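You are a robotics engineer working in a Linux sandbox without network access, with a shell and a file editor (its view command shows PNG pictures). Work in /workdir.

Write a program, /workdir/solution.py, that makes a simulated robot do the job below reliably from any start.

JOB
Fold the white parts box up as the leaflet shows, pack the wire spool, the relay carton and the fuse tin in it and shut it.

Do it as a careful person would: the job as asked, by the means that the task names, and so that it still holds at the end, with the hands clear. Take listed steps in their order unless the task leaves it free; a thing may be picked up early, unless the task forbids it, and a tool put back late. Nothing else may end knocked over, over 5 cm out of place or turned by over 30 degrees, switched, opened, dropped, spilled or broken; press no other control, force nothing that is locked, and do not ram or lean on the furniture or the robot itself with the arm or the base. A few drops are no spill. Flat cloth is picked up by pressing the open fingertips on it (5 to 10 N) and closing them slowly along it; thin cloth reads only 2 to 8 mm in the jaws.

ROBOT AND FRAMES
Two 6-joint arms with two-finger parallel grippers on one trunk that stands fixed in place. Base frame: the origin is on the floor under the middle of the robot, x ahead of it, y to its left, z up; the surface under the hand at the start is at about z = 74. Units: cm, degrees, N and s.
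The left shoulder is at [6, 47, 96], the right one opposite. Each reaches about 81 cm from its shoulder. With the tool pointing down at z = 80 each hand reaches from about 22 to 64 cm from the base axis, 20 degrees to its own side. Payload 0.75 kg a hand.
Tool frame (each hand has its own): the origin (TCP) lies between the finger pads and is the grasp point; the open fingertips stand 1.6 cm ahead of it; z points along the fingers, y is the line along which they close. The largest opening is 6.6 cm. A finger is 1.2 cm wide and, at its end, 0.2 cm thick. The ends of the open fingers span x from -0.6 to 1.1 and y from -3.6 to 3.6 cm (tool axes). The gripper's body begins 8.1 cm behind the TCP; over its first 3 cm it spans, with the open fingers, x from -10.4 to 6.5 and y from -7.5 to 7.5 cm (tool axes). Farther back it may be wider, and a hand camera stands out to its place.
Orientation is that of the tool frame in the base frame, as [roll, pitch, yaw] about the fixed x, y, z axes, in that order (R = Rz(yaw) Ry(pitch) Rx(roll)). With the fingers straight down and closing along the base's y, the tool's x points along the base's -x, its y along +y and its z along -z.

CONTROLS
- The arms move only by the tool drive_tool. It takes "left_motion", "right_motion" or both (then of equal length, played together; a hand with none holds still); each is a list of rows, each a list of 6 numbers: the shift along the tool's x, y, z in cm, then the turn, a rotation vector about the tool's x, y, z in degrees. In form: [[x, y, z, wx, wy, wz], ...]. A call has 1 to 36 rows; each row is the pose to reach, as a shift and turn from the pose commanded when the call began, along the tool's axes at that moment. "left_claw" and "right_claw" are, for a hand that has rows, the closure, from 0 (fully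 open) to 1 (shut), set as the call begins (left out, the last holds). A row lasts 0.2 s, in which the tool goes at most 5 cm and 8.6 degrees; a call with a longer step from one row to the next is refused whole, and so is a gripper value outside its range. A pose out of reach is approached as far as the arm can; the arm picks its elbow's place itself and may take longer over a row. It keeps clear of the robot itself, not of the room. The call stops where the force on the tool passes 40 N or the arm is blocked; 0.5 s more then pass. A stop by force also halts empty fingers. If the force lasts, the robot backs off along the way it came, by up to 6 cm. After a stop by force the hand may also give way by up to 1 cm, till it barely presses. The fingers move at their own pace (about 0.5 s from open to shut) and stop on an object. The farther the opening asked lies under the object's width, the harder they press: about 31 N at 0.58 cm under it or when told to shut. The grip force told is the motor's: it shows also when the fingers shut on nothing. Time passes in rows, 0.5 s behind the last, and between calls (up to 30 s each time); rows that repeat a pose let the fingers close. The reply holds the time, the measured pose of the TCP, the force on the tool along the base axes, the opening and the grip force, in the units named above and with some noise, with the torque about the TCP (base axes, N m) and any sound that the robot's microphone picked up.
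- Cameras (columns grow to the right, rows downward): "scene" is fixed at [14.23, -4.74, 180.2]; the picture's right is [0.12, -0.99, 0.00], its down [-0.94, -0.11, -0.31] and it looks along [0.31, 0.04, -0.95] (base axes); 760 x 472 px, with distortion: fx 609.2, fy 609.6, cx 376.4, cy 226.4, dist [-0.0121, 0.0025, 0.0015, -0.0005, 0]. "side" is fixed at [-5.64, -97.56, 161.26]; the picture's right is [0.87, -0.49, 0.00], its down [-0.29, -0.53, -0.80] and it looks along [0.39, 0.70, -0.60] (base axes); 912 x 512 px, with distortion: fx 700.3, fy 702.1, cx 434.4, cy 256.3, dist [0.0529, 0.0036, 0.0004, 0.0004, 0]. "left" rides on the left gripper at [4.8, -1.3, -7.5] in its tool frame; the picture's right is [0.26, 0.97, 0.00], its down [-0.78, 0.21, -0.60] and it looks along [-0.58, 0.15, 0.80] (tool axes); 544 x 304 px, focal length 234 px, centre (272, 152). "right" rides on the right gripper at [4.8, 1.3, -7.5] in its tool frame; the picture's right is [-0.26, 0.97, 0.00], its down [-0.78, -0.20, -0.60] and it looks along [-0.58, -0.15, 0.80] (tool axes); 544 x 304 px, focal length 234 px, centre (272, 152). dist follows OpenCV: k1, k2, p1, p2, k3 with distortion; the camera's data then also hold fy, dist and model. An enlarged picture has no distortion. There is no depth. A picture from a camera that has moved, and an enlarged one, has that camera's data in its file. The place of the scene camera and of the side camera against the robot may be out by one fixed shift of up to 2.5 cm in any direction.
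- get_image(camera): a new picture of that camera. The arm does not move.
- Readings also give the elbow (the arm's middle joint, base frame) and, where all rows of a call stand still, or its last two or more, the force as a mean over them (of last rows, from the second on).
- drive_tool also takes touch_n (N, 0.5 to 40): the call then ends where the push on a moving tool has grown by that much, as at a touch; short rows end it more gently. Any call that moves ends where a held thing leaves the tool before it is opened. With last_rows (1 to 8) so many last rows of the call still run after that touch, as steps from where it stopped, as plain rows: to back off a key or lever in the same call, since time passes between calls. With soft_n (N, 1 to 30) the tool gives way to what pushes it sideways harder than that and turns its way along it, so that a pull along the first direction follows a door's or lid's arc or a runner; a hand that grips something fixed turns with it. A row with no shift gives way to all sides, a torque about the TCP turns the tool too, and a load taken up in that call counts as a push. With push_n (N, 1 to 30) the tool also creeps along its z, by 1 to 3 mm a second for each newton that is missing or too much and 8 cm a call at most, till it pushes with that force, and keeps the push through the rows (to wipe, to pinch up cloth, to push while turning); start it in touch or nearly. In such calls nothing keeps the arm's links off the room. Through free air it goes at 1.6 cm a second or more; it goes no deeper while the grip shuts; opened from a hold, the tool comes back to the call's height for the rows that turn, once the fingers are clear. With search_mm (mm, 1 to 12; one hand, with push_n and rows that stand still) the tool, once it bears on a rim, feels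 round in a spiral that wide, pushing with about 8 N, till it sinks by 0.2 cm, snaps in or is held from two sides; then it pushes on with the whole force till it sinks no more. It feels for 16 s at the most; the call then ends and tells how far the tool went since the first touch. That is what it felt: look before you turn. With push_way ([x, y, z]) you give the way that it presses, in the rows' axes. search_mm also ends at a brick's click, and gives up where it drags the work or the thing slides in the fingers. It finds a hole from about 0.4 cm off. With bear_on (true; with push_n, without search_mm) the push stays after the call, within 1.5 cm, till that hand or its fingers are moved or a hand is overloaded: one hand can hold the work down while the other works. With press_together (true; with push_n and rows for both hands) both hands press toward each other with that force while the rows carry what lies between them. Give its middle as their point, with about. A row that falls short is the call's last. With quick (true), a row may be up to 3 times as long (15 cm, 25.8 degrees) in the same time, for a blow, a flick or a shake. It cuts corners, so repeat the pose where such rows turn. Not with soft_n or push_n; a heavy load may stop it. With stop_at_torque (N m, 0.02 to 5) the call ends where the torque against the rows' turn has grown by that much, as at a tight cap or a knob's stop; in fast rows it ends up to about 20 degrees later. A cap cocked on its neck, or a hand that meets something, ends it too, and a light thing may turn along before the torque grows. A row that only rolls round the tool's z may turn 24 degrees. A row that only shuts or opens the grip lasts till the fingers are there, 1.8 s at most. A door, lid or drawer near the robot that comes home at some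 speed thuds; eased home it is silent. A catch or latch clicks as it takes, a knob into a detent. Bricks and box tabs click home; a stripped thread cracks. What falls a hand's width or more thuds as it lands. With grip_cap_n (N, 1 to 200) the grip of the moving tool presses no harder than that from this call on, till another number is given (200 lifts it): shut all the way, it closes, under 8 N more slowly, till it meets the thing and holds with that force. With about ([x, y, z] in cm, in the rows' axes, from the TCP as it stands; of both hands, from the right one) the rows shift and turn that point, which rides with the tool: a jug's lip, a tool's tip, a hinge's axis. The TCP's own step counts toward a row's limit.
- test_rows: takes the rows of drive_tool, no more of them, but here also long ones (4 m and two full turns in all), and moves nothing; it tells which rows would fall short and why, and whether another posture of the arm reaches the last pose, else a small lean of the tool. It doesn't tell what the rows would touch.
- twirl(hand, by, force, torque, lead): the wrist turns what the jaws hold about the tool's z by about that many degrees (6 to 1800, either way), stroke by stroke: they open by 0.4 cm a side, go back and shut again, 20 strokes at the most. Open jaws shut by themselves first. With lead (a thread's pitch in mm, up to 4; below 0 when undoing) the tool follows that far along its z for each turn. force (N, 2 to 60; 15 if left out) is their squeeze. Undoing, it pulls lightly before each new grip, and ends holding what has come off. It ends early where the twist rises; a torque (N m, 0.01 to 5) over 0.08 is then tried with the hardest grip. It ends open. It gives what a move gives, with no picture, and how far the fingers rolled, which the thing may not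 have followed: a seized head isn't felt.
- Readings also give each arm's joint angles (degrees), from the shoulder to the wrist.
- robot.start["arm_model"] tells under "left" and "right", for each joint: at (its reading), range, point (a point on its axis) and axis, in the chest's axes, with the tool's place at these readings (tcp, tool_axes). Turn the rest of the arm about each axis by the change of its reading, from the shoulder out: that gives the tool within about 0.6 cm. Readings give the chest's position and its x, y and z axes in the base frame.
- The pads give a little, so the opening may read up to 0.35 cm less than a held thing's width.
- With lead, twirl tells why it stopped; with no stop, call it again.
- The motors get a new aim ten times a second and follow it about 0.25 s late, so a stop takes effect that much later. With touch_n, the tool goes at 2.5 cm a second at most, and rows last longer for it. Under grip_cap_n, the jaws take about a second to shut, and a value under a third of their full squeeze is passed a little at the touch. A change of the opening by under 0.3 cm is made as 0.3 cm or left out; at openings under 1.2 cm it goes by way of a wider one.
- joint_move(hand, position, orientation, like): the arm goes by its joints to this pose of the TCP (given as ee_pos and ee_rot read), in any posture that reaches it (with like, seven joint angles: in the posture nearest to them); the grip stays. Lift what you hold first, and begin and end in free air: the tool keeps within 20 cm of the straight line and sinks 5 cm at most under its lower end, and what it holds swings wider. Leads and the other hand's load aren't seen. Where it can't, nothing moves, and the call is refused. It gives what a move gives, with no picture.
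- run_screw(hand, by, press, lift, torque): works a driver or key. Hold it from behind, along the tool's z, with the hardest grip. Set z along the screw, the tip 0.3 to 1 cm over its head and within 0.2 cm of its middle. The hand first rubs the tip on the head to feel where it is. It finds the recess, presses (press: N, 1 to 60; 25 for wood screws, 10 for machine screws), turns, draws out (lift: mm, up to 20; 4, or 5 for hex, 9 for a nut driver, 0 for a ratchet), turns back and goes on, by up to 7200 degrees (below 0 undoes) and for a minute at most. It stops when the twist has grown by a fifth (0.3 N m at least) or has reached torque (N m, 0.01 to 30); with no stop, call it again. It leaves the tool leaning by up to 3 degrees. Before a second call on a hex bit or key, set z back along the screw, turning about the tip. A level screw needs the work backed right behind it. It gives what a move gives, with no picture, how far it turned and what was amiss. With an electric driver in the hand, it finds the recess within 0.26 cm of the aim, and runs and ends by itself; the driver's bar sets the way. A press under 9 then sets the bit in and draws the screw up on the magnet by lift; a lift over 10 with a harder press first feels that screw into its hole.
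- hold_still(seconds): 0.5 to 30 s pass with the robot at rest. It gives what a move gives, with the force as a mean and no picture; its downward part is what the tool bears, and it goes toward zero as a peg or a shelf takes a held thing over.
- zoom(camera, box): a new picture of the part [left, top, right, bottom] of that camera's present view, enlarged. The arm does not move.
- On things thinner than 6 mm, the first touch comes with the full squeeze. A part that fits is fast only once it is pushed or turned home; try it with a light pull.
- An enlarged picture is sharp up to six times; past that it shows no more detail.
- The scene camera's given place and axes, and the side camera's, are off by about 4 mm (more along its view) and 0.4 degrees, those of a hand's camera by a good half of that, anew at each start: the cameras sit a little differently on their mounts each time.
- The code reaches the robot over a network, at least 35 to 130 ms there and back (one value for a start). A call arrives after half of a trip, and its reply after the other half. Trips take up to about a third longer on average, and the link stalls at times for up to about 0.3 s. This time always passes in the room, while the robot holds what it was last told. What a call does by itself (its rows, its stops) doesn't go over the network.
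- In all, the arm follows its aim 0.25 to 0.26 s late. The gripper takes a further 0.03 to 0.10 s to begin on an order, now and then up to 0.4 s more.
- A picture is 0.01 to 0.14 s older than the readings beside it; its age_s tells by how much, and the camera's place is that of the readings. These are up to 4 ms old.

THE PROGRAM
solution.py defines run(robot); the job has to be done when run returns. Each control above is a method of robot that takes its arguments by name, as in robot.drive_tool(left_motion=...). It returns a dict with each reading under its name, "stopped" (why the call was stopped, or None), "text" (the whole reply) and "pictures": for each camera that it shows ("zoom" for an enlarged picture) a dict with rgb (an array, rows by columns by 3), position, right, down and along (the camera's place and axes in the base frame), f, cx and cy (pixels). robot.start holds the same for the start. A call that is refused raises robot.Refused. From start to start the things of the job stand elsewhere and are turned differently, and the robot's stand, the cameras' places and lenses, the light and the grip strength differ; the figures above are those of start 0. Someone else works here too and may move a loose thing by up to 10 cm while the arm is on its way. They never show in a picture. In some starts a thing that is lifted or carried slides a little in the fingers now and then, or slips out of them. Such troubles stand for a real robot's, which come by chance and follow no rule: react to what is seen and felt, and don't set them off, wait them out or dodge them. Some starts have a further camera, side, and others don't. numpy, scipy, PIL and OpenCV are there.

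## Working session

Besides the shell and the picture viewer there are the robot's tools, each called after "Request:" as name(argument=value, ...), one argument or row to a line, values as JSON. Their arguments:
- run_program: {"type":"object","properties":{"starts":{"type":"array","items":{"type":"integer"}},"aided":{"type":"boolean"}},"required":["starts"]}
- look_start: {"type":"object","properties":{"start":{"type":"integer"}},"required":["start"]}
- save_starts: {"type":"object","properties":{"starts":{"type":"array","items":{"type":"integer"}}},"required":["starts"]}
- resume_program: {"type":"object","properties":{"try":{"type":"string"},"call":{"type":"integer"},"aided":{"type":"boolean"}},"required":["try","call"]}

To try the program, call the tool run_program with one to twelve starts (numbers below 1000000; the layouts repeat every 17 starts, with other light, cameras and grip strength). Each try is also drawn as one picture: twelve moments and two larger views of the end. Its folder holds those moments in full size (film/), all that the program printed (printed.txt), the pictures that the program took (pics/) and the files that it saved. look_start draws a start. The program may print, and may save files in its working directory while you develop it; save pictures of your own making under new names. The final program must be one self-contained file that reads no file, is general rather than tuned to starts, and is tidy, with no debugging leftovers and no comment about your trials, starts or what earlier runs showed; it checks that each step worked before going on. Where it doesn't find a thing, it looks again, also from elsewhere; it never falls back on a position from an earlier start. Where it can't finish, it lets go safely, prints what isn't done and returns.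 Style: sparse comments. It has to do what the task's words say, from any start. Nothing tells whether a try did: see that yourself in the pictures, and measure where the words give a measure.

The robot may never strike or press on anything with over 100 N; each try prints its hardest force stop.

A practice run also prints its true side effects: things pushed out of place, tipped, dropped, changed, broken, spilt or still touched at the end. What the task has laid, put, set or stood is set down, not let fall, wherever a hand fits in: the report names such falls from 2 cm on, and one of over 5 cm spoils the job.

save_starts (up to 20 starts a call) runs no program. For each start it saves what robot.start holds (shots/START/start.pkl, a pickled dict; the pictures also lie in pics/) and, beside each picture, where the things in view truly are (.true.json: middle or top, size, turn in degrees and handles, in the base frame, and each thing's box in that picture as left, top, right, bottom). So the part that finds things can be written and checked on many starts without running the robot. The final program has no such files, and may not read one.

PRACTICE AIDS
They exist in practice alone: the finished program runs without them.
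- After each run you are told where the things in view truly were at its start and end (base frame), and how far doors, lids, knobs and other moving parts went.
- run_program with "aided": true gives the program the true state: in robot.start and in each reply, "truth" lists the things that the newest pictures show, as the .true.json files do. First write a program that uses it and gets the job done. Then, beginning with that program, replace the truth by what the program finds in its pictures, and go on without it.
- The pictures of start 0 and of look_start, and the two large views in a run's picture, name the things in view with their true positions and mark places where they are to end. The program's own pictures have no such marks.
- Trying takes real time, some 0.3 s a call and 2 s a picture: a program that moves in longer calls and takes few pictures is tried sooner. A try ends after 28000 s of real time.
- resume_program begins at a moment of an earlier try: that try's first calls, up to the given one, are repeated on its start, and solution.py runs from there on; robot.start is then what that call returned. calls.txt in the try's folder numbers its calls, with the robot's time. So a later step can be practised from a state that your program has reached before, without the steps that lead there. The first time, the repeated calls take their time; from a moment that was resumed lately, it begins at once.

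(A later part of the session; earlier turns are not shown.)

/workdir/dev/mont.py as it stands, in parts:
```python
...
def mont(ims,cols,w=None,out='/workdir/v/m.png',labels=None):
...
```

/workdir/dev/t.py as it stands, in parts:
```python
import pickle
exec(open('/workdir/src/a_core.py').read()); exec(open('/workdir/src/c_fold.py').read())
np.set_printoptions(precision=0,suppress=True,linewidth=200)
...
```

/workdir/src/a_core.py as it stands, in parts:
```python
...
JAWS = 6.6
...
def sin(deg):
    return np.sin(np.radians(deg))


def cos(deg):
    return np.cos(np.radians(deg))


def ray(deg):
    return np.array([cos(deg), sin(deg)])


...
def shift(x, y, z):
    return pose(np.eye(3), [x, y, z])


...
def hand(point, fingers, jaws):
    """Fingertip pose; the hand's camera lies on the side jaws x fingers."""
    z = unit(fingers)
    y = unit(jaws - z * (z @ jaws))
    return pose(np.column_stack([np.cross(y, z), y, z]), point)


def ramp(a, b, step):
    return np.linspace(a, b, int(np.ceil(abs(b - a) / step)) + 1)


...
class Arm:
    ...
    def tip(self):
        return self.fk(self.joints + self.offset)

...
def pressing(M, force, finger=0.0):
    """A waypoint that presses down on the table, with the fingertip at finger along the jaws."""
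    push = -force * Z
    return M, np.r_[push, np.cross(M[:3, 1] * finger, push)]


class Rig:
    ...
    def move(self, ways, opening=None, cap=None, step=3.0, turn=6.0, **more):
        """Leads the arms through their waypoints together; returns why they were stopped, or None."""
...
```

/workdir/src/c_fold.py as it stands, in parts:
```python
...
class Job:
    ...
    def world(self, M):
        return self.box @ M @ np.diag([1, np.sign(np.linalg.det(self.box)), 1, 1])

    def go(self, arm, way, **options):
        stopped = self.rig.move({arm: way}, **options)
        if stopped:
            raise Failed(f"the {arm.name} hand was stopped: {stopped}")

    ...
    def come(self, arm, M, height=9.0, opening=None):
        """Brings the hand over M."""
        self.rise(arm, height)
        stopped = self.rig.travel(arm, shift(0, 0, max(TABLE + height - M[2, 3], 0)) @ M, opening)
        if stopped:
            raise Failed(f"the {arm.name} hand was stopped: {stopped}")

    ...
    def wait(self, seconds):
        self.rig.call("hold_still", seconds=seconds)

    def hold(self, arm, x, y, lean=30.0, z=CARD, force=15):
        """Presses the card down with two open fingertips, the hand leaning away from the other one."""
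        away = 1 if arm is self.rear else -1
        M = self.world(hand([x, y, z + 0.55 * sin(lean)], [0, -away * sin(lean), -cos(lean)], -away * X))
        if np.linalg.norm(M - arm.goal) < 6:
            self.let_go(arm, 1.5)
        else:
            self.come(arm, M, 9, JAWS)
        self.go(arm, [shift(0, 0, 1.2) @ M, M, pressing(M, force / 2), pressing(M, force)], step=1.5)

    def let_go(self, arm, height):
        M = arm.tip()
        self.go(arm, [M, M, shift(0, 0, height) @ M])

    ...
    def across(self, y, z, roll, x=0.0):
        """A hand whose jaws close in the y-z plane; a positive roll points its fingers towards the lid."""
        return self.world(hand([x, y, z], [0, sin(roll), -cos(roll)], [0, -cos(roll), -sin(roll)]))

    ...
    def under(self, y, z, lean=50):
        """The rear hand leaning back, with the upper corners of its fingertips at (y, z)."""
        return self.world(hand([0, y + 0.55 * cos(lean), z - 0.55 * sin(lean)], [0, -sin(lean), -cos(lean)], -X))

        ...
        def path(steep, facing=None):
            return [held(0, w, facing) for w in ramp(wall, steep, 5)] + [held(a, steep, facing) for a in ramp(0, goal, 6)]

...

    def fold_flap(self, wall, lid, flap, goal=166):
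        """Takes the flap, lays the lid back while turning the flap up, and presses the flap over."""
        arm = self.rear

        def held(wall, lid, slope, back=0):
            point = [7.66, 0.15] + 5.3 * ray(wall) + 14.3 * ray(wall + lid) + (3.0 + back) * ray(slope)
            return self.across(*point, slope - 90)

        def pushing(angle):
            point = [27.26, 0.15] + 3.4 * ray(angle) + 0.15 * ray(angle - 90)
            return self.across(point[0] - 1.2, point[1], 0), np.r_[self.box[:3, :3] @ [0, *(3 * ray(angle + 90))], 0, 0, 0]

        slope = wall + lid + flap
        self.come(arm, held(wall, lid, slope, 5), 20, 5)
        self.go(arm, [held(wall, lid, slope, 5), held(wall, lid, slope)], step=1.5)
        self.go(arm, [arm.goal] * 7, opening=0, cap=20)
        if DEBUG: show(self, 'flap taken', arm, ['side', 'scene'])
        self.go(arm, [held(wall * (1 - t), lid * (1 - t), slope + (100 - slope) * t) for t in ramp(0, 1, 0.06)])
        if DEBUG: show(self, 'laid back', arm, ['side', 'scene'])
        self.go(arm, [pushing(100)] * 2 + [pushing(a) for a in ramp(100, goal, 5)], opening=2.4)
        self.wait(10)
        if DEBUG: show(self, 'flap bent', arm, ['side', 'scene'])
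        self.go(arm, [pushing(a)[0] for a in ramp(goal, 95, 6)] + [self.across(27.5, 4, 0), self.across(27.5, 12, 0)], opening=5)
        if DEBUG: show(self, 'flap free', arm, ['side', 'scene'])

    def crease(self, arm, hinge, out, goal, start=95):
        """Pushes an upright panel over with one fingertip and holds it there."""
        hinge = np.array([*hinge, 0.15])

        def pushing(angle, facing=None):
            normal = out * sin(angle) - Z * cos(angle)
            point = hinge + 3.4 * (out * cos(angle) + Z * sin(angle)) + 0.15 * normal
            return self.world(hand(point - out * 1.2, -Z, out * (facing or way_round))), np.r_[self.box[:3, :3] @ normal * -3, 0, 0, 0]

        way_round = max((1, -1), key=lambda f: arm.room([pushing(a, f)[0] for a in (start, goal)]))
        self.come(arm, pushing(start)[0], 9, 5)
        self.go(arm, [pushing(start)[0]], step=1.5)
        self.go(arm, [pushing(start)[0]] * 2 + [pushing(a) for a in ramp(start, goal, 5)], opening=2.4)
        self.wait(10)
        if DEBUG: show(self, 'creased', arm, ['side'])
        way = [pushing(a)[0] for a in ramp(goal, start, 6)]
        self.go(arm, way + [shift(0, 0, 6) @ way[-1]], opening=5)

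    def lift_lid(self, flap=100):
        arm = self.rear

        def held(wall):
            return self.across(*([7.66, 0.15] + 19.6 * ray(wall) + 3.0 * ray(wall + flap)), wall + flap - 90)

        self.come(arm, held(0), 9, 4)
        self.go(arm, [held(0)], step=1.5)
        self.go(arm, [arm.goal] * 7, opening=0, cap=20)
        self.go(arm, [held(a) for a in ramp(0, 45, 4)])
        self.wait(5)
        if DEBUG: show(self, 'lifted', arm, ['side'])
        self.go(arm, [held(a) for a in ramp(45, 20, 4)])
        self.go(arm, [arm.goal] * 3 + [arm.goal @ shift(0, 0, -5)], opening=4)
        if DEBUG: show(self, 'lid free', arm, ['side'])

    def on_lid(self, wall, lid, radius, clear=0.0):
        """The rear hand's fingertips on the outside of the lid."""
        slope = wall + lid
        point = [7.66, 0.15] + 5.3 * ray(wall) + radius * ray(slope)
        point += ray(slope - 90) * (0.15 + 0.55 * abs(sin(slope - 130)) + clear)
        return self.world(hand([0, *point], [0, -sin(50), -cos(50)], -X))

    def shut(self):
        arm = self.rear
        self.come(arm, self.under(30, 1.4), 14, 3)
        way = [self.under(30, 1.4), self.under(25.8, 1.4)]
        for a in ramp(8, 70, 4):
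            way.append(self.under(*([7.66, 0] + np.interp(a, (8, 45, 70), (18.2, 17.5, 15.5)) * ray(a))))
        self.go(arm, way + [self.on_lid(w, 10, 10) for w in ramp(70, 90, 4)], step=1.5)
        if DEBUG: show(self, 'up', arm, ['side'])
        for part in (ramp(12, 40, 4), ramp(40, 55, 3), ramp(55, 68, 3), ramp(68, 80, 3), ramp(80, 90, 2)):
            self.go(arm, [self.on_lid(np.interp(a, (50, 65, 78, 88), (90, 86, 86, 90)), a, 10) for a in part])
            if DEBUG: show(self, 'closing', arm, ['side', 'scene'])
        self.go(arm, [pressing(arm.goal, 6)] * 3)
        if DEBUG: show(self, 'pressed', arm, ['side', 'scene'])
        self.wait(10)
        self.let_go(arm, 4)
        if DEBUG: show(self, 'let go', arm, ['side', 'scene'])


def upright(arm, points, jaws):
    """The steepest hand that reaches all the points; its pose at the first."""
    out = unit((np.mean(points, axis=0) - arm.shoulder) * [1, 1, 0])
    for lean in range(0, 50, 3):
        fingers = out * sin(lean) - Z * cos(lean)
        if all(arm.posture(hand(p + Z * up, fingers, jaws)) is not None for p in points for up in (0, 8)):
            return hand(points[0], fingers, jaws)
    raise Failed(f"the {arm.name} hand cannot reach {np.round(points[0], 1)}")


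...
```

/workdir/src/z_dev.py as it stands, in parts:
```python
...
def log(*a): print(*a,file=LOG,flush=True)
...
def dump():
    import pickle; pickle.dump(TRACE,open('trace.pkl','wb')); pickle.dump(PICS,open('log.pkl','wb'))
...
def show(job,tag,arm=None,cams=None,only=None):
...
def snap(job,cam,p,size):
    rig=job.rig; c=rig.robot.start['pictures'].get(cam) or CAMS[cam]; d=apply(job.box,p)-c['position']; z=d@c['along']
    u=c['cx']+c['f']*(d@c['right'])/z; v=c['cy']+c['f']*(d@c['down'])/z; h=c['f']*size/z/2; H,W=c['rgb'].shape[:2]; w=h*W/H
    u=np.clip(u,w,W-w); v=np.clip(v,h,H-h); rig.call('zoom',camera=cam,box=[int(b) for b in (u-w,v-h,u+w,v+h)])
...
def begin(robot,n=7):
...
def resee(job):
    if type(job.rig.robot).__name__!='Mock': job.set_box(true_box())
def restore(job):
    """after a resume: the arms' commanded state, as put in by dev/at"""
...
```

View /workdir/v/m.png

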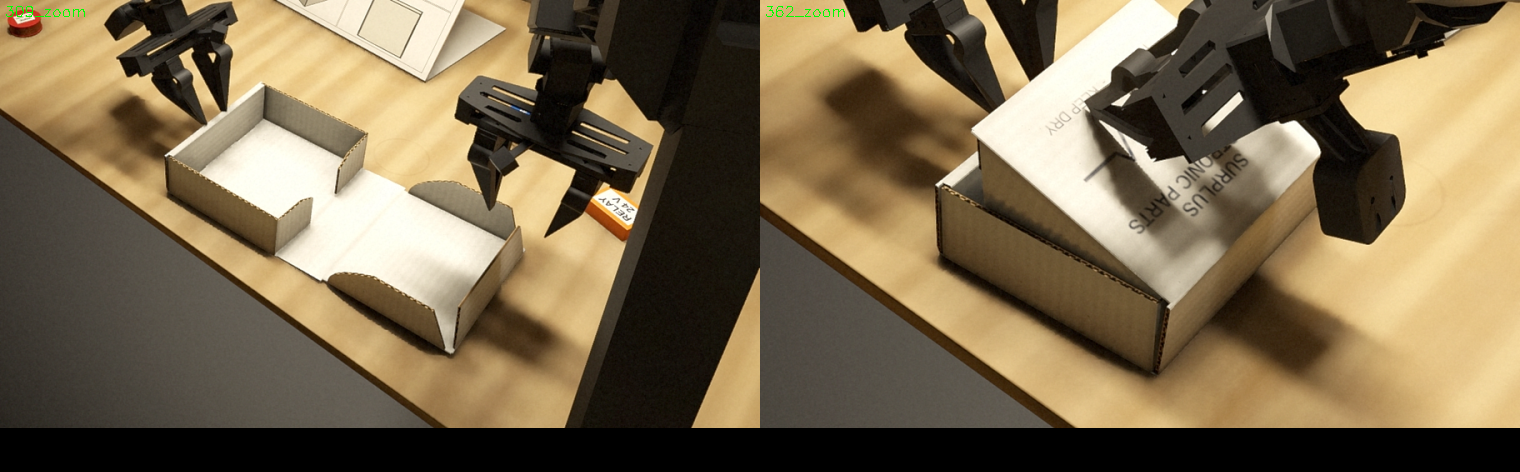

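```bash
cd /workdir; python3 - <<'E'
s=open('src/c_fold.py').read()
a=s.index('    def fold_flap('); b=s.index('    def crease(')
s=s[:a]+'''    def fold_flap(self, wall, lid, flap, goal=112):
        """Takes the flap and lays the lid back while turning the flap up."""
        arm = self.rear

        def held(wall, lid, slope, back=0):
            point = [7.66, 0.15] + 5.3 * ray(wall) + 14.3 * ray(wall + lid) + (3.0 + back) * ray(slope)
            return self.across(*point, slope - 90)

        slope = wall + lid + flap
        self.come(arm, held(wall, lid, slope, 5), 20, 5)
        self.go(arm, [held(wall, lid, slope, 5), held(wall, lid, slope)], step=1.5)
        self.go(arm, [arm.goal] * 7, opening=0, cap=20)
        if DEBUG: show(self, 'flap taken', arm, ['side'])
        self.go(arm, [held(wall * (1 - t), lid * (1 - t), slope + (goal - slope) * t) for t in ramp(0, 1, 0.06)])
        self.wait(10)
        if DEBUG: show(self, 'laid back', arm, ['side'])
        self.go(arm, [held(0, 0, a) for a in ramp(goal, 75, 6)])
        self.go(arm, [arm.goal] * 2 + [held(0, 0, 75, 6)], opening=4)
        if DEBUG: show(self, 'flap free', arm, ['side'])

'''+s[b:]
s=s.replace("def lift_lid(self, flap=100)","def lift_lid(self, flap=70)")
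a=s.index('    def shut('); b=s.index('def upright(')
s=s[:a]+'''    def on_flap(self, lid, flap, radius):
        """The front hand's fingertips on the outside of the flap."""
        slope = 90 + lid + flap
        point = [7.66, 5.45] + 14.3 * ray(90 + lid) + radius * ray(slope)
        point += ray(slope - 90) * (0.15 + 0.55 * abs(sin(slope - 220)))
        return self.world(hand([0, *point], [0, sin(40), -cos(40)], X))

    def shut(self):
        arm = self.rear
        self.hold(self.front, 0, -7.3, 40, 5.65, 15)
        self.come(arm, self.under(30, 1.4), 14, 3)
        way = [self.under(30, 1.4), self.under(25.8, 1.4)]
        for a in ramp(8, 70, 4):
            way.append(self.under(*([7.66, 0] + np.interp(a, (8, 45, 70), (18.2, 17.5, 14.5)) * ray(a))))
        self.go(arm, way + [self.on_lid(w, 10, r) for w, r in zip(ramp(70, 90, 4), np.linspace(9, 7, 6))], step=1.5)
        if DEBUG: show(self, 'up', arm, ['side'])
        for part in (ramp(12, 40, 4), ramp(40, 56, 3)):
            self.go(arm, [self.on_lid(90, a, 7) for a in part])
            if DEBUG: show(self, 'closing', arm, ['side'])
        F = self.front
        self.go(F, [F.tip(), shift(*self.box[:3, :3] @ [0, -4, 2]) @ F.tip(), shift(*self.box[:3, :3] @ [0, -4, 7]) @ F.tip()], opening=3)
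        if DEBUG: show(self, 'F off', F, ['side'])
        self.go(F, [self.on_flap(56, a, 3.2) for a in ramp(45, 108, 5)])
        if DEBUG: show(self, 'flap pushed', F, ['side'])
        for part in (ramp(56, 68, 1.5), ramp(68, 78, 1.5)):
            self.rig.move({arm: [self.on_lid(90, a, 7) for a in part],
                           F: [self.on_flap(a, np.interp(a, (70, 78), (108, 102)), np.interp(a, (56, 78), (3.2, 1.6))) for a in part]})
            if DEBUG: show(self, 'tucking', F, ['side'])
        self.go(F, [shift(*self.box[:3, :3] @ [0, -4, 3]) @ F.goal])
        if DEBUG: show(self, 'F off', F, ['side'])
        self.go(arm, [self.on_lid(90, a, 7) for a in ramp(78, 90, 2)] + [pressing(self.on_lid(90, 90, 7), 6)] * 3)
        if DEBUG: show(self, 'pressed', arm, ['side', 'scene'])
        self.wait(10)
        self.let_go(arm, 12)
        if DEBUG: show(self, 'let go', arm, ['side', 'scene'])


'''+s[b:]
s=s.replace('''        if np.linalg.norm(M - arm.goal) < 6:
            self.let_go(arm, 1.5)
        else:
            self.come(arm, M, 9, JAWS)
        self.go(arm, [shift(0, 0, 1.2) @ M, M, pressing(M, force / 2), pressing(M, force)], step=1.5)''','''        if np.linalg.norm(M - arm.goal) < 6:
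            self.let_go(arm, 1.5)
        else:
            self.come(arm, M, 9, JAWS)
        self.go(arm, [shift(0, 0, 1.2) @ M], opening=JAWS, step=1.5)
        self.go(arm, [M, pressing(M, force / 2), pressing(M, force)], step=1.5)''')
open('src/c_fold.py','w').write(s)
E
cat > dev/x8.py <<'E'
DEBUG=True
def ang(n,d): return TRUTH[n]['now'] if type(JOB[0].rig.robot).__name__!='Mock' else d
def run(robot):
    job=begin(robot); restore(job); rig=job.rig; F,L=job.front,job.rear
    try:
        show(job,'now',L,['scene','side']); resee(job)
        job.fold_flap(ang('back wall',43),ang('lid',-2),ang('lid flap',-4)); resee(job)
        for x in (-1,1): job.crease(L,(8.21*x,21.5),X*x,166,80); resee(job)
        job.lift_lid(); show(job,'now',L,['scene']); resee(job)
        job.shut(); snap(job,'side',[0,0,3],25); job.wait(30); show(job,'later',L,['side','scene']); job.wait(30); show(job,'later',L,['side'])
    except Failed as e: log('FAILED',e); print(e)
    finally: dump()
E
dev/at 45; dev/mk x8.py 7
```

```text
045_start7 call 238
calls 69 time 108 {}
```

Request:
resume_program(
  try="045_start7",
  call=238,
  aided=true,
)

```text
start 7: the program ran to its end; ended at 775 s after 69 calls; force stops 0; side effects: none; picture: runs/050_start7/film.png
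truly, at the start (base frame, cm): white parts box middle [46.0, -1.4, 74.1], turned 172.0 degrees; wire spool middle [38.2, 43.4, 74.9], turned 162.0 degrees; white parts box inside top [45.9, -1.6, 74.3], turned 172.0 degrees; relay carton middle [58.8, -34.5, 74.9], turned 71.0 degrees; fuse tin middle [65.6, -20.0, 74.8], turned 46.0 degrees; white parts box right front ear middle [36.2, 10.3, 74.1], turned to -0.0 degrees (shut 90.0, open 0.0); white parts box right lid wing middle [32.9, -20.2, 74.1], turned to 0.0 degrees (shut 90.0, open 0.0); white parts box lid middle [43.1, -21.4, 74.1], turned to 0.0 degrees (shut 90.0, open 0.0); white parts box right side middle [34.8, 0.2, 74.1], turned to -0.0 degrees (shut 90.0, open 0.0); white parts box lid flap middle [41.8, -30.6, 74.1], turned to 0.0 degrees (shut 90.0, open 0.0); white parts box wall top middle [47.9, 11.7, 74.1], turned to -0.0 degrees (shut 90.0, open 0.0); white parts box front wall middle [47.4, 8.8, 74.1], turned to -0.0 degrees (shut 90.0, open 0.0); white parts box right back ear middle [33.3, -10.0, 74.1], turned to 0.0 degrees (shut 90.0, open 0.0); white parts box inner wall middle [48.3, 14.7, 74.1], turned to -0.0 degrees (shut 90.0, open 0.0); white parts box back wall middle [44.5, -11.7, 74.1], turned to -0.0 degrees (shut 90.0, open 0.0); white parts box left lid wing middle [53.2, -23.1, 74.1], turned to 0.0 degrees (shut 90.0, open 0.0)
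truly, at the end (base frame, cm): white parts box middle [37.6, -2.7, 74.1], turned -176.0 degrees; wire spool middle [38.2, 43.4, 74.9], turned 162.0 degrees; relay carton middle [58.8, -34.5, 74.9], turned 71.0 degrees; fuse tin middle [65.6, -20.0, 74.8], turned 46.0 degrees; white parts box wall top middle [37.1, 4.7, 79.5], turned to 80.2 degrees (shut 90.0, open 0.0); white parts box front wall middle [37.1, 5.0, 76.8], turned to 89.6 degrees (shut 90.0, open 0.0); white parts box inner wall middle [37.2, 4.3, 77.0], turned to 99.0 degrees (shut 90.0, open 0.0); white parts box lid flap middle [37.2, 3.8, 76.6], turned to 85.0 degrees (shut 90.0, open 0.0); white parts box lid middle [37.7, -3.4, 79.1], turned to 94.8 degrees (shut 90.0, open 0.0); white parts box right lid wing middle [29.7, -3.7, 77.1], turned to 96.9 degrees (shut 90.0, open 0.0); white parts box right side middle [29.0, -3.3, 76.8], turned to 90.9 degrees (shut 90.0, open 0.0); white parts box left lid wing middle [45.6, -2.6, 77.1], turned to 97.2 degrees (shut 90.0, open 0.0); white parts box left side middle [46.3, -2.1, 76.8], turned to 89.7 degrees (shut 90.0, open 0.0); white parts box back wall middle [38.2, -10.4, 76.8], turned to 87.8 degrees (shut 90.0, open 0.0); white parts box right back ear middle [32.5, -10.4, 76.8], turned to 89.5 degrees (shut 90.0, open 0.0); parts box leaflet middle [77.4, 13.9, 87.3], turned -95.0 degrees
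truly, parts that move: white parts box right front ear turns from 90 (shut) to 0 (open) degrees: -0 at the start, -0 to -0 on the way, -0 at the end; white parts box right lid wing turns from 90 (shut) to 0 (open) degrees: 0 at the start, 0 to 162.2 on the way, 96.9 at the end; white parts box lid turns from 90 (shut) to 0 (open) degrees: 0 at the start, -1.8 to 94.8 on the way, 94.8 at the end; white parts box right side turns from 90 (shut) to 0 (open) degrees: -0 at the start, -0 to 91.2 on the way, 90.9 at the end; white parts box lid flap turns from 90 (shut) to 0 (open) degrees: 0 at the start, -3.9 to 111.6 on the way, 85 at the end; white parts box wall top turns from 90 (shut) to 0 (open) degrees: -0 at the start, -0 to 80.4 on the way, 80.2 at the end; white parts box front wall turns from 90 (shut) to 0 (open) degrees: -0 at the start, -0 to 90.1 on the way, 89.6 at the end; white parts box right back ear turns from 90 (shut) to 0 (open) degrees: 0 at the start, 0 to 90 on the way, 89.5 at the end
```

```bash
cd /workdir; dev/o
```

```text
3 now: 37.5,-2.8,-177.0 bw=43 fw=90 iw=99 Lbe=88 Ls=89 lid=-2 flap=-4 Rbe=88 Rw=87 Rs=91 wt=80 | [ 8.6 23.3 21.3] err [-0.19  0.15 -0.14] r [-0. -0.  0.] F [ 0. -0. -2.] op 2.5
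7 flap taken: 37.5,-2.8,-177.0 bw?=43 fw=90 iw=99 Lbe=88 Lw=87 Ls=89 lid=-2 flap=-4 Rbe=88 Rw=87 Rs=91 wt=80 | [ 0.2 24.8 14.8] err [ 0.17  0.02 -0.06] r [-0.  0. -0.] F [-0.  1.  2.] op 0.2
10 laid back: 37.5,-2.8,-177.0 bw=1 fw=90 iw=99 Lbe?=88 Lw=87 Ls=89 lid=-1 flap=112 Rbe=87 Rw=87 Rs=91 wt=80 | [-0.  26.2  3. ] err [-0.04  0.04  0.09] r [0. 0. 0.] F [2. 2. 2.] op 0.2
13 flap free: 37.5,-2.9,-177.0 bw?=1 fw=90 iw=99 Lbe=88 Lw=87 Ls=89 lid=-1 flap=65 Rbe=87 Rw=87 Rs=91 wt=80 | [-0.1 29.6  8.8] err [-0.11 -0.03 -0.08] r [-0. -0.  0.] F [ 0. -0. -2.] op 4.02
19 creased: 37.3,-2.9,-178.0 fw=90 iw=99 Lbe=88 Lw=164 Ls=89 flap=65 Rbe?=87 Rw=87 Rs=91 wt=80 | [-3.5 21.7  1. ] err [ 0.23  0.15 -0.12] r [ 0. -0.  0.] F [-1.  0.  4.] op 2.34
25 creased: 37.6,-2.9,-176.0 fw=90 iw=99 Lbe?=88 Lw=98 Ls=89 flap=65 Rbe=87 Rw=162 Rs=91 wt=80 | [ 3.6 21.6  1.1] err [-0.15  0.07 -0.  ] r [ 0.  0. -0.] F [3. 3. 3.] op 2.46
32 lifted: 37.6,-3.0,-176.0 tilt 1 bw?=2 fw=90 iw=99 Lbe=88 Lw=98 Ls=89 lid=4 flap=67 Rbe=88 Rw=97 Rs=91 wt=80 | [ 0.1 20.1 16.7] err [ 0.14 -0.11 -0.01] r [-0. -0.  0.] F [ 3.  3. -0.] op 0.2
35 lid free: 37.6,-3.0,-176.0 bw?=2 fw=90 iw=99 Lbe=88 Lw=98 Ls=89 flap=66 Rbe=87 Rw=97 Rs=91 wt=80 | [ 0.1 26.  14.8] err [ 0.05 -0.04 -0.08] r [-0. -0.  0.] F [-1.  0. -1.] op 4.02
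36 now: 37.6,-3.0,-176.0 bw?=2 fw=90 iw=99 Lbe=88 Lw=98 Ls=89 flap=66 Rbe=87 Rw=97 Rs=91 wt=80 | [ 0.1 26.  14.8] err [ 0.05 -0.04 -0.08] r [-0. -0.  0.] F [-1.  0. -1.] op 4.02
42 up: 37.6,-3.0,-176.0 tilt 1 bw=90 fw=90 iw=99 Lbe=90 Lw=98 Ls?=89 lid=8 flap=65 Rbe=90 Rw=97 Rs=91 wt=80 | [-0.1  7.  12.5] err [-0.13  0.15  0.05] r [ 0.  0. -0.] F [2. 3. 1.] op 3.0
44 closing: 37.6,-3.0,-176.0 tilt 1 bw=90 fw=90 iw=99 Lbe=90 Lw=98 Ls?=89 lid=37 flap=65 Rbe=90 Rw=97 Rs=91 wt=80 | [-0.4  3.6 10.9] err [-0.38  0.3  -0.03] r [ 0. -0. -1.] F [2. 3. 3.] op 3.0
46 closing: 37.6,-3.0,-176.0 tilt 1 bw=90 fw=90 iw=99 Lbe=90 Lw=98 Ls=89 lid=52 flap=65 Rbe=90 Rw=97 Rs?=91 wt=80 | [-0.4  2.4  9.7] err [-0.39  0.38  0.04] r [ 0. -0. -1.] F [2. 4. 3.] op 3.0
48 F off: 37.5,-2.4,-176.0 bw=90 fw=90 iw=99 Lbe=90 Lw=98 Ls=89 lid=50 flap=65 Rbe=90 Rw=97 Rs?=91 wt=80 | [  0.2 -11.9  12.3] err [-0.13  0.02 -0.04] r [ 0.  0. -0.] F [-0. -0. -2.] op 3.0
50 flap pushed: 37.6,-2.6,-176.0 bw=90 fw=90 iw=99 Lbe=90 Lw=98 Ls=89 lid=52 flap=108 Rbe=90 Rw=97 Rs?=91 wt=80 | [-0.4 -5.9 10.7] err [-0.41 -0.35  0.19] r [0. 0. 1.] F [ 1. -5.  2.] op 3.0
52 tucking: 37.6,-2.6,-176.0 bw=88 fw=90 iw=99 Lbe=90 Lw=98 Ls=89 lid=65 flap=107 Rbe=90 Rw=97 Rs?=91 wt=80 | [-0.2 -6.5  8.6] err [-0.21 -0.22  0.04] r [-0.  0.  0.] F [-1. -2.  2.] op 3.0
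54 tucking: 37.7,-2.8,-176.0 bw=87 fw=90 iw=99 Lbe=89 Lw=98 Ls=89 lid=78 flap=94 Rbe=90 Rw=97 Rs?=91 wt=80 | [-0.2 -7.2  6.9] err [-0.21 -0.27  0.04] r [-0.  0.  0.] F [-1. -1.  2.] op 3.0
56 F off: 37.7,-2.7,-176.0 bw=87 fw=90 iw=99 Lbe=89 Lw=98 Ls=89 lid=78 flap=94 Rbe=90 Rw=97 Rs?=91 wt=80 | [ -0.  -10.9   9.8] err [-0.05  0.02  0.01] r [ 0. -0. -0.] F [-2.  1. -2.] op 3.0
59 pressed: 37.6,-2.7,-176.0 bw=88 fw=90 iw=99 Lbe=90 Lw=97 Ls=90 lid=95 flap=85 Rbe=90 Rw=97 Rs=91 wt=80 | [0.2 0.9 5.4] err [ 0.2  0.2 -0.6] r [1. 0. 0.] F [-1. -1.  8.] op 3.0
63 let go: 37.6,-2.7,-176.0 bw=88 fw=90 iw=99 Lbe?=90 Lw=97 Ls=90 lid=95 flap=85 Rbe=90 Rw=97 Rs=91 wt=80 | [ 0.5  0.6 17.3] err [ 0.16 -0.18 -0.13] r [-0. -0.  0.] F [ 1.  0. -1.] op 3.0
67 later: 37.6,-2.7,-176.0 bw=88 fw=90 iw=99 Lbe?=90 Lw=97 Ls=90 lid=95 flap=85 Rbe=90 Rw=97 Rs=91 wt=80 | [ 0.3  0.6 18. ] err [-0.08 -0.26  0.58] r [-0.  1.  0.] F [-0. -1. -0.] op 3.0
69 later: 37.6,-2.7,-176.0 bw=88 fw=90 iw=99 Lbe?=90 Lw=97 Ls=90 lid=95 flap=85 Rbe=90 Rw=97 Rs=91 wt=80 | [ 0.2  0.6 18.2] err [-0.1  -0.27  0.77] r [-1.  1.  0.] F [-0. -0. -0.] op 3.0
/workdir/runs/050_start7
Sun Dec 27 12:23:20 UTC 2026
```

```bash
cd /workdir; ls runs/050*/pics | grep png | tr '\n' ' '; python3 dev/mont.py 50 3 600 0.8 $(ls runs/050*/pics | grep -E '(side|zoom).png' | tail -11 | head -9 | cut -d_ -f1)
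```

```text
287_scene.png 288_side.png 289_scene.png 290_side.png 294_side.png 297_side.png 301_side.png 307_side.png 314_side.png 322_side.png 325_side.png 326_scene.png 332_side.png 334_side.png 336_side.png 338_side.png 340_side.png 342_side.png 344_side.png 346_side.png 349_side.png 350_scene.png 353_side.png 354_scene.png 355_zoom.png 357_side.png 358_scene.png 360_side.png 
```

View /workdir/v/m.png

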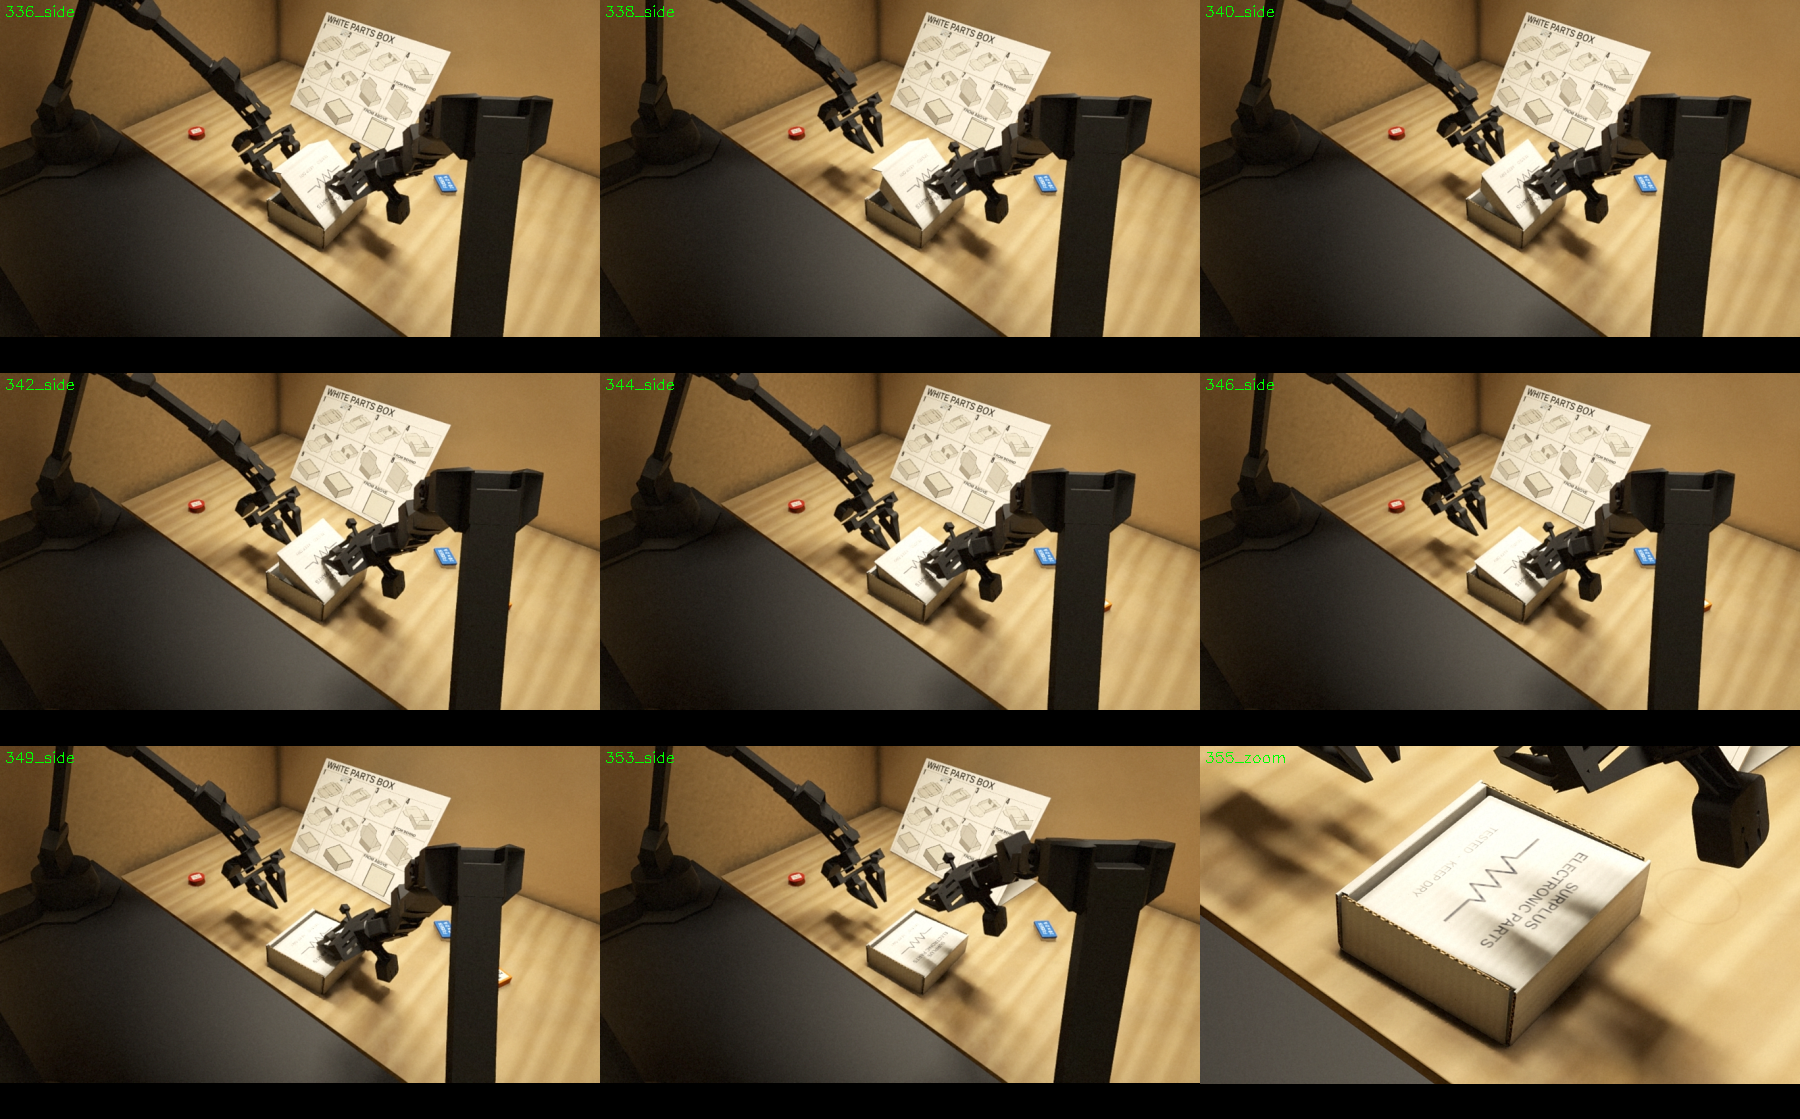

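```bash
cd /workdir; cat dev/t.py | head -80; echo ------; cat dev/e12.py | head -50; ls runs | tr '\n' ' '; ls shots/7 shots/7/pics; cat shots/7/pics/000_scene.json; cat shots/7/pics/000_left.json; cat dev/lib0.py | head -60
```

```text
import pickle
exec(open('/workdir/src/a_core.py').read()); exec(open('/workdir/src/c_fold.py').read())
np.set_printoptions(precision=0,suppress=True,linewidth=200)
class R: start=pickle.load(open('/workdir/shots/7/start.pkl','rb'))
job=Job(Rig(R)); arm=job.rig.arms[1]
for c in ((37,-3),(39,-1)):
  job.set_box(pose(rot(Z,180),[*c,TABLE]))
  for x in (1,-1):
    for tilt in (0,20):
      for f in (1,-1):
        def held(angle, wall, back=0):
            along, normal = np.array([0, cos(wall), sin(wall)]), np.array([0, -sin(wall), cos(wall)])
            radial = x * X * cos(angle) + normal * sin(angle)
            fingers = -along * cos(tilt) - radial * sin(tilt)
            point = [8.21 * x, 7.66 + 5.3 * cos(wall), 0.15 + 5.3 * sin(wall)] + along * 10.9 + radial * 3.1
            return job.world(hand(point - fingers * back, fingers, np.cross(along, radial) * f))
        way=[held(0,52,5),held(0,52),held(0,70)]+[held(a,70) for a in ramp(0,150,10)]
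        q=arm.posture(way[0]); q=arm.ik(way[0],np.array([0,0,0,0,720.,0])) if q is None else q; Q=[]
        for M in way:
            q=arm.ik(M,q); Q.append(q)
        print(c,x,tilt,f,np.round(arm.room(way)),Q[0],Q[2],Q[10],Q[-1])
------
def run(robot):
    d=Dev(robot); rng=np.random.default_rng(1); rec=[]
    base={'left':T(aim(-60,75),[36,22,92]),'right':T(aim(60,75),[36,-22,92])}
    d.go(**base,claw={'left':1,'right':1})
    q={h:joints(d.r,h) for h in HANDS}
    for k in range(70):
        W={}
        for h in HANDS:
            if k%5==0:
                while True:
                    s=1 if h=='left' else -1
                    M=T(aim(-s*rng.uniform(30,110),rng.uniform(50,90),rng.uniform(-30,30)),[rng.uniform(30,50),s*rng.uniform(12,25),rng.uniform(86,96)])
                    n=ik(h,M,q[h])
                    if n is not None and n[2]>22 and abs(n[4])>15 and abs(n[3])<70: break
            else: n=q[h]+rng.choice([-1,1],6)*rng.choice([0.3,0.7,1.5,3],6)
            W[h]=[fk(h,q[h]+(n-q[h])*t) for t in (np.linspace(0,1,9)[1:] if k%5==0 else [1])]; q[h]=n
        d.go(**W)
        rec.append({h:(q[h].copy(),joints(d.r,h),ik(h,d.pose(h),q[h])) for h in HANDS})
    pickle.dump(rec,open('rec.pkl','wb'))
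002_start7 003_start7 004_start3 004_start7 005_start7 006_start7 007_start7 008_start7 009_start7 010_start7 011_start7 012_start7 013_start7 014_start7 015_start3 015_start7 016_start7 017_start7 018_start7 019_start7 020_start7 021_start7 022_start7 023_start7 024_start7 025_start7 026_start7 027_start7 028_start7 029_start7 030_start7 031_start7 032_start7 033_start7 034_start7 035_start7 036_start7 037_start7 038_start7 039_start7 040_start7 041_start7 042_start7 043_start7 044_start7 045_start7 046_start7 047_start7 048_start7 049_start7 050_start7 shots/7:
pics
start.pkl

shots/7/pics:
000_left.json
000_left.png
000_left.true.json
000_right.json
000_right.png
000_right.true.json
000_scene.json
000_scene.png
000_scene.true.json
000_side.json
000_side.png
000_side.true.json
{"position": [-10.04, 7.4, 208.94], "right": [0.0239, -0.9997, 0.0], "down": [-0.9, -0.0215, -0.4353], "along": [0.4351, 0.0104, -0.9003], "f": 644.7, "cx": 376.4, "cy": 226.4, "fy": 645.1, "dist": [-0.0121, 0.0025, 0.0015, -0.0005, 0], "model": "radial", "age_s": 0.031}{"position": [27.86, 12.81, 108.7], "right": [-0.2528, 0.9673, 0.0199], "down": [0.7847, 0.193, 0.589], "along": [0.5659, 0.1645, -0.8079], "f": 234.3, "cx": 272.0, "cy": 152.0, "age_s": 0.045}import numpy as np, json, pickle, cv2
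from scipy.spatial.transform import Rotation as Rot
np.set_printoptions(precision=2, suppress=True, linewidth=200)
HANDS=('left','right')
def unit(v):
    v=np.asarray(v,float); return v/np.linalg.norm(v)
def rot(axis,deg): return Rot.from_rotvec(unit(axis)*np.radians(deg)).as_matrix()
def rvec(R): return np.degrees(Rot.from_matrix(R).as_rotvec())
def frame(z,y):
    z=unit(z); y=np.asarray(y,float); y=unit(y-z*(y@z)); return np.column_stack([np.cross(y,z),y,z])
def T(R,p):
    M=np.eye(4); M[:3,:3]=R; M[:3,3]=p; return M
def read_pose(r,h): return T(Rot.from_euler('xyz',r[h+'_ee_rot'],degrees=True).as_matrix(),r[h+'_ee_pos'])
def blend(A,B,s):
    return T(A[:3,:3]@Rot.from_rotvec(Rot.from_matrix(A[:3,:3].T@B[:3,:3]).as_rotvec()*s).as_matrix(),A[:3,3]*(1-s)+B[:3,3]*s)
DOWN=frame([0,0,-1],[0,1,0])
def remarks(r):
    return [l for l in r['text'].split('\n') if l.strip() and not l.startswith(('left_','right_','chest ','time_s','left joints','right joints','stops so far'))]
class Dev:
    def p(s,*a): print(*a)
    def __init__(s,robot):
        s.robot=robot; s.r=robot.start; s.cmd={h:read_pose(s.r,h) for h in HANDS}; s.log=[]; s.trace=[]; s.truth={}; s.note(s.r)
    def note(s,r):
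        if 'left_ee_pos' in r: s.r=r
        for t in r.get('truth') or []: s.truth[t['name'].replace('white parts box ','')]=t
    def pose(s,h): return read_pose(s.r,h)
    def dense(s,h,way,step,turn):
        out=[]; A=s.cmd[h]
        for B in way:
            n=max(1,int(np.ceil(max(np.linalg.norm(B[:3,3]-A[:3,3])/step,np.linalg.norm(rvec(A[:3,:3].T@B[:3,:3]))/turn))))
            out+=[blend(A,B,(i+1)/n) for i in range(n)]; A=B
        return out
    def go(s,step=3,turn=7,claw={},opts={},**ways):
        P={h:s.dense(h,w if isinstance(w,list) else [w],step,turn) for h,w in ways.items()}
        n=max(len(p) for p in P.values())
        for h in P: P[h]+=[P[h][-1]]*(n-len(P[h]))
        for k in range(0,n,36):
            a=dict(opts)
            for h in P:
                I=np.linalg.inv(s.cmd[h]); a[h+'_motion']=[[float(x) for x in list((I@B)[:3,3])+list(rvec((I@B)[:3,:3]))] for B in P[h][k:k+36]]
                if h in claw: a[h+'_claw']=claw[h]
            r=s.robot.drive_tool(**a); s.note(r)
            extra=remarks(r)
            if extra: s.p('  !!',r['time_s'],extra)
            for h in P: s.cmd[h]=s.pose(h) if r['stopped'] else P[h][k:k+36][-1]
            s.trace.append(({h:s.cmd[h].copy() for h in HANDS},{k:v for k,v in r.items() if k not in ('pictures','truth')}))
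            if r['stopped']:
                s.p('STOP',r['stopped']); break
        return r
    def err(s,h):
        M=s.pose(h); C=s.cmd[h]
        return f"{h} pos {M[:3,3]} dpos {M[:3,3]-C[:3,3]} drot {rvec(M[:3,:3]@C[:3,:3].T)} F {s.r[h+'_ft_force']} op {s.r[h+'_opening']}"
    def pic(s,cam,tag='',box=None):
        r=s.robot.get_image(camera=cam) if box is None else s.robot.zoom(camera=cam,box=[int(b) for b in box])
        s.note(r); p=r['pictures'][cam if box is None else 'zoom']
        s.log.append(dict(tag=tag,cam=cam,pic=p,r={k:v for k,v in s.r.items() if k!='pictures'},cmd={h:s.cmd[h].copy() for h in HANDS},truth=dict(s.truth)))
        return p
    def zoom_at(s,cam,p,size,tag=''):
        c=s.robot.start['pictures'].get(cam) or s.cams[cam]; d=np.asarray(p)-c['position']; z=d@c['along']
        u=c['cx']+c['f']*(d@c['right'])/z; v=c['cy']+c['f']*(d@c['down'])/z; h=c['f']*size/z/2; H,W=c['rgb'].shape[:2]; w=h*W/H
```

```bash
cd /workdir; python3 - <<'E'
import sys; sys.path.insert(0,'dev')
from mont import *
fs=[glob.glob(f'shots/{n}/pics/*scene.png')[0] for n in range(17)]
mont(fs,4,480,labels=list(range(17)))
E
```

```text
(no output)
```

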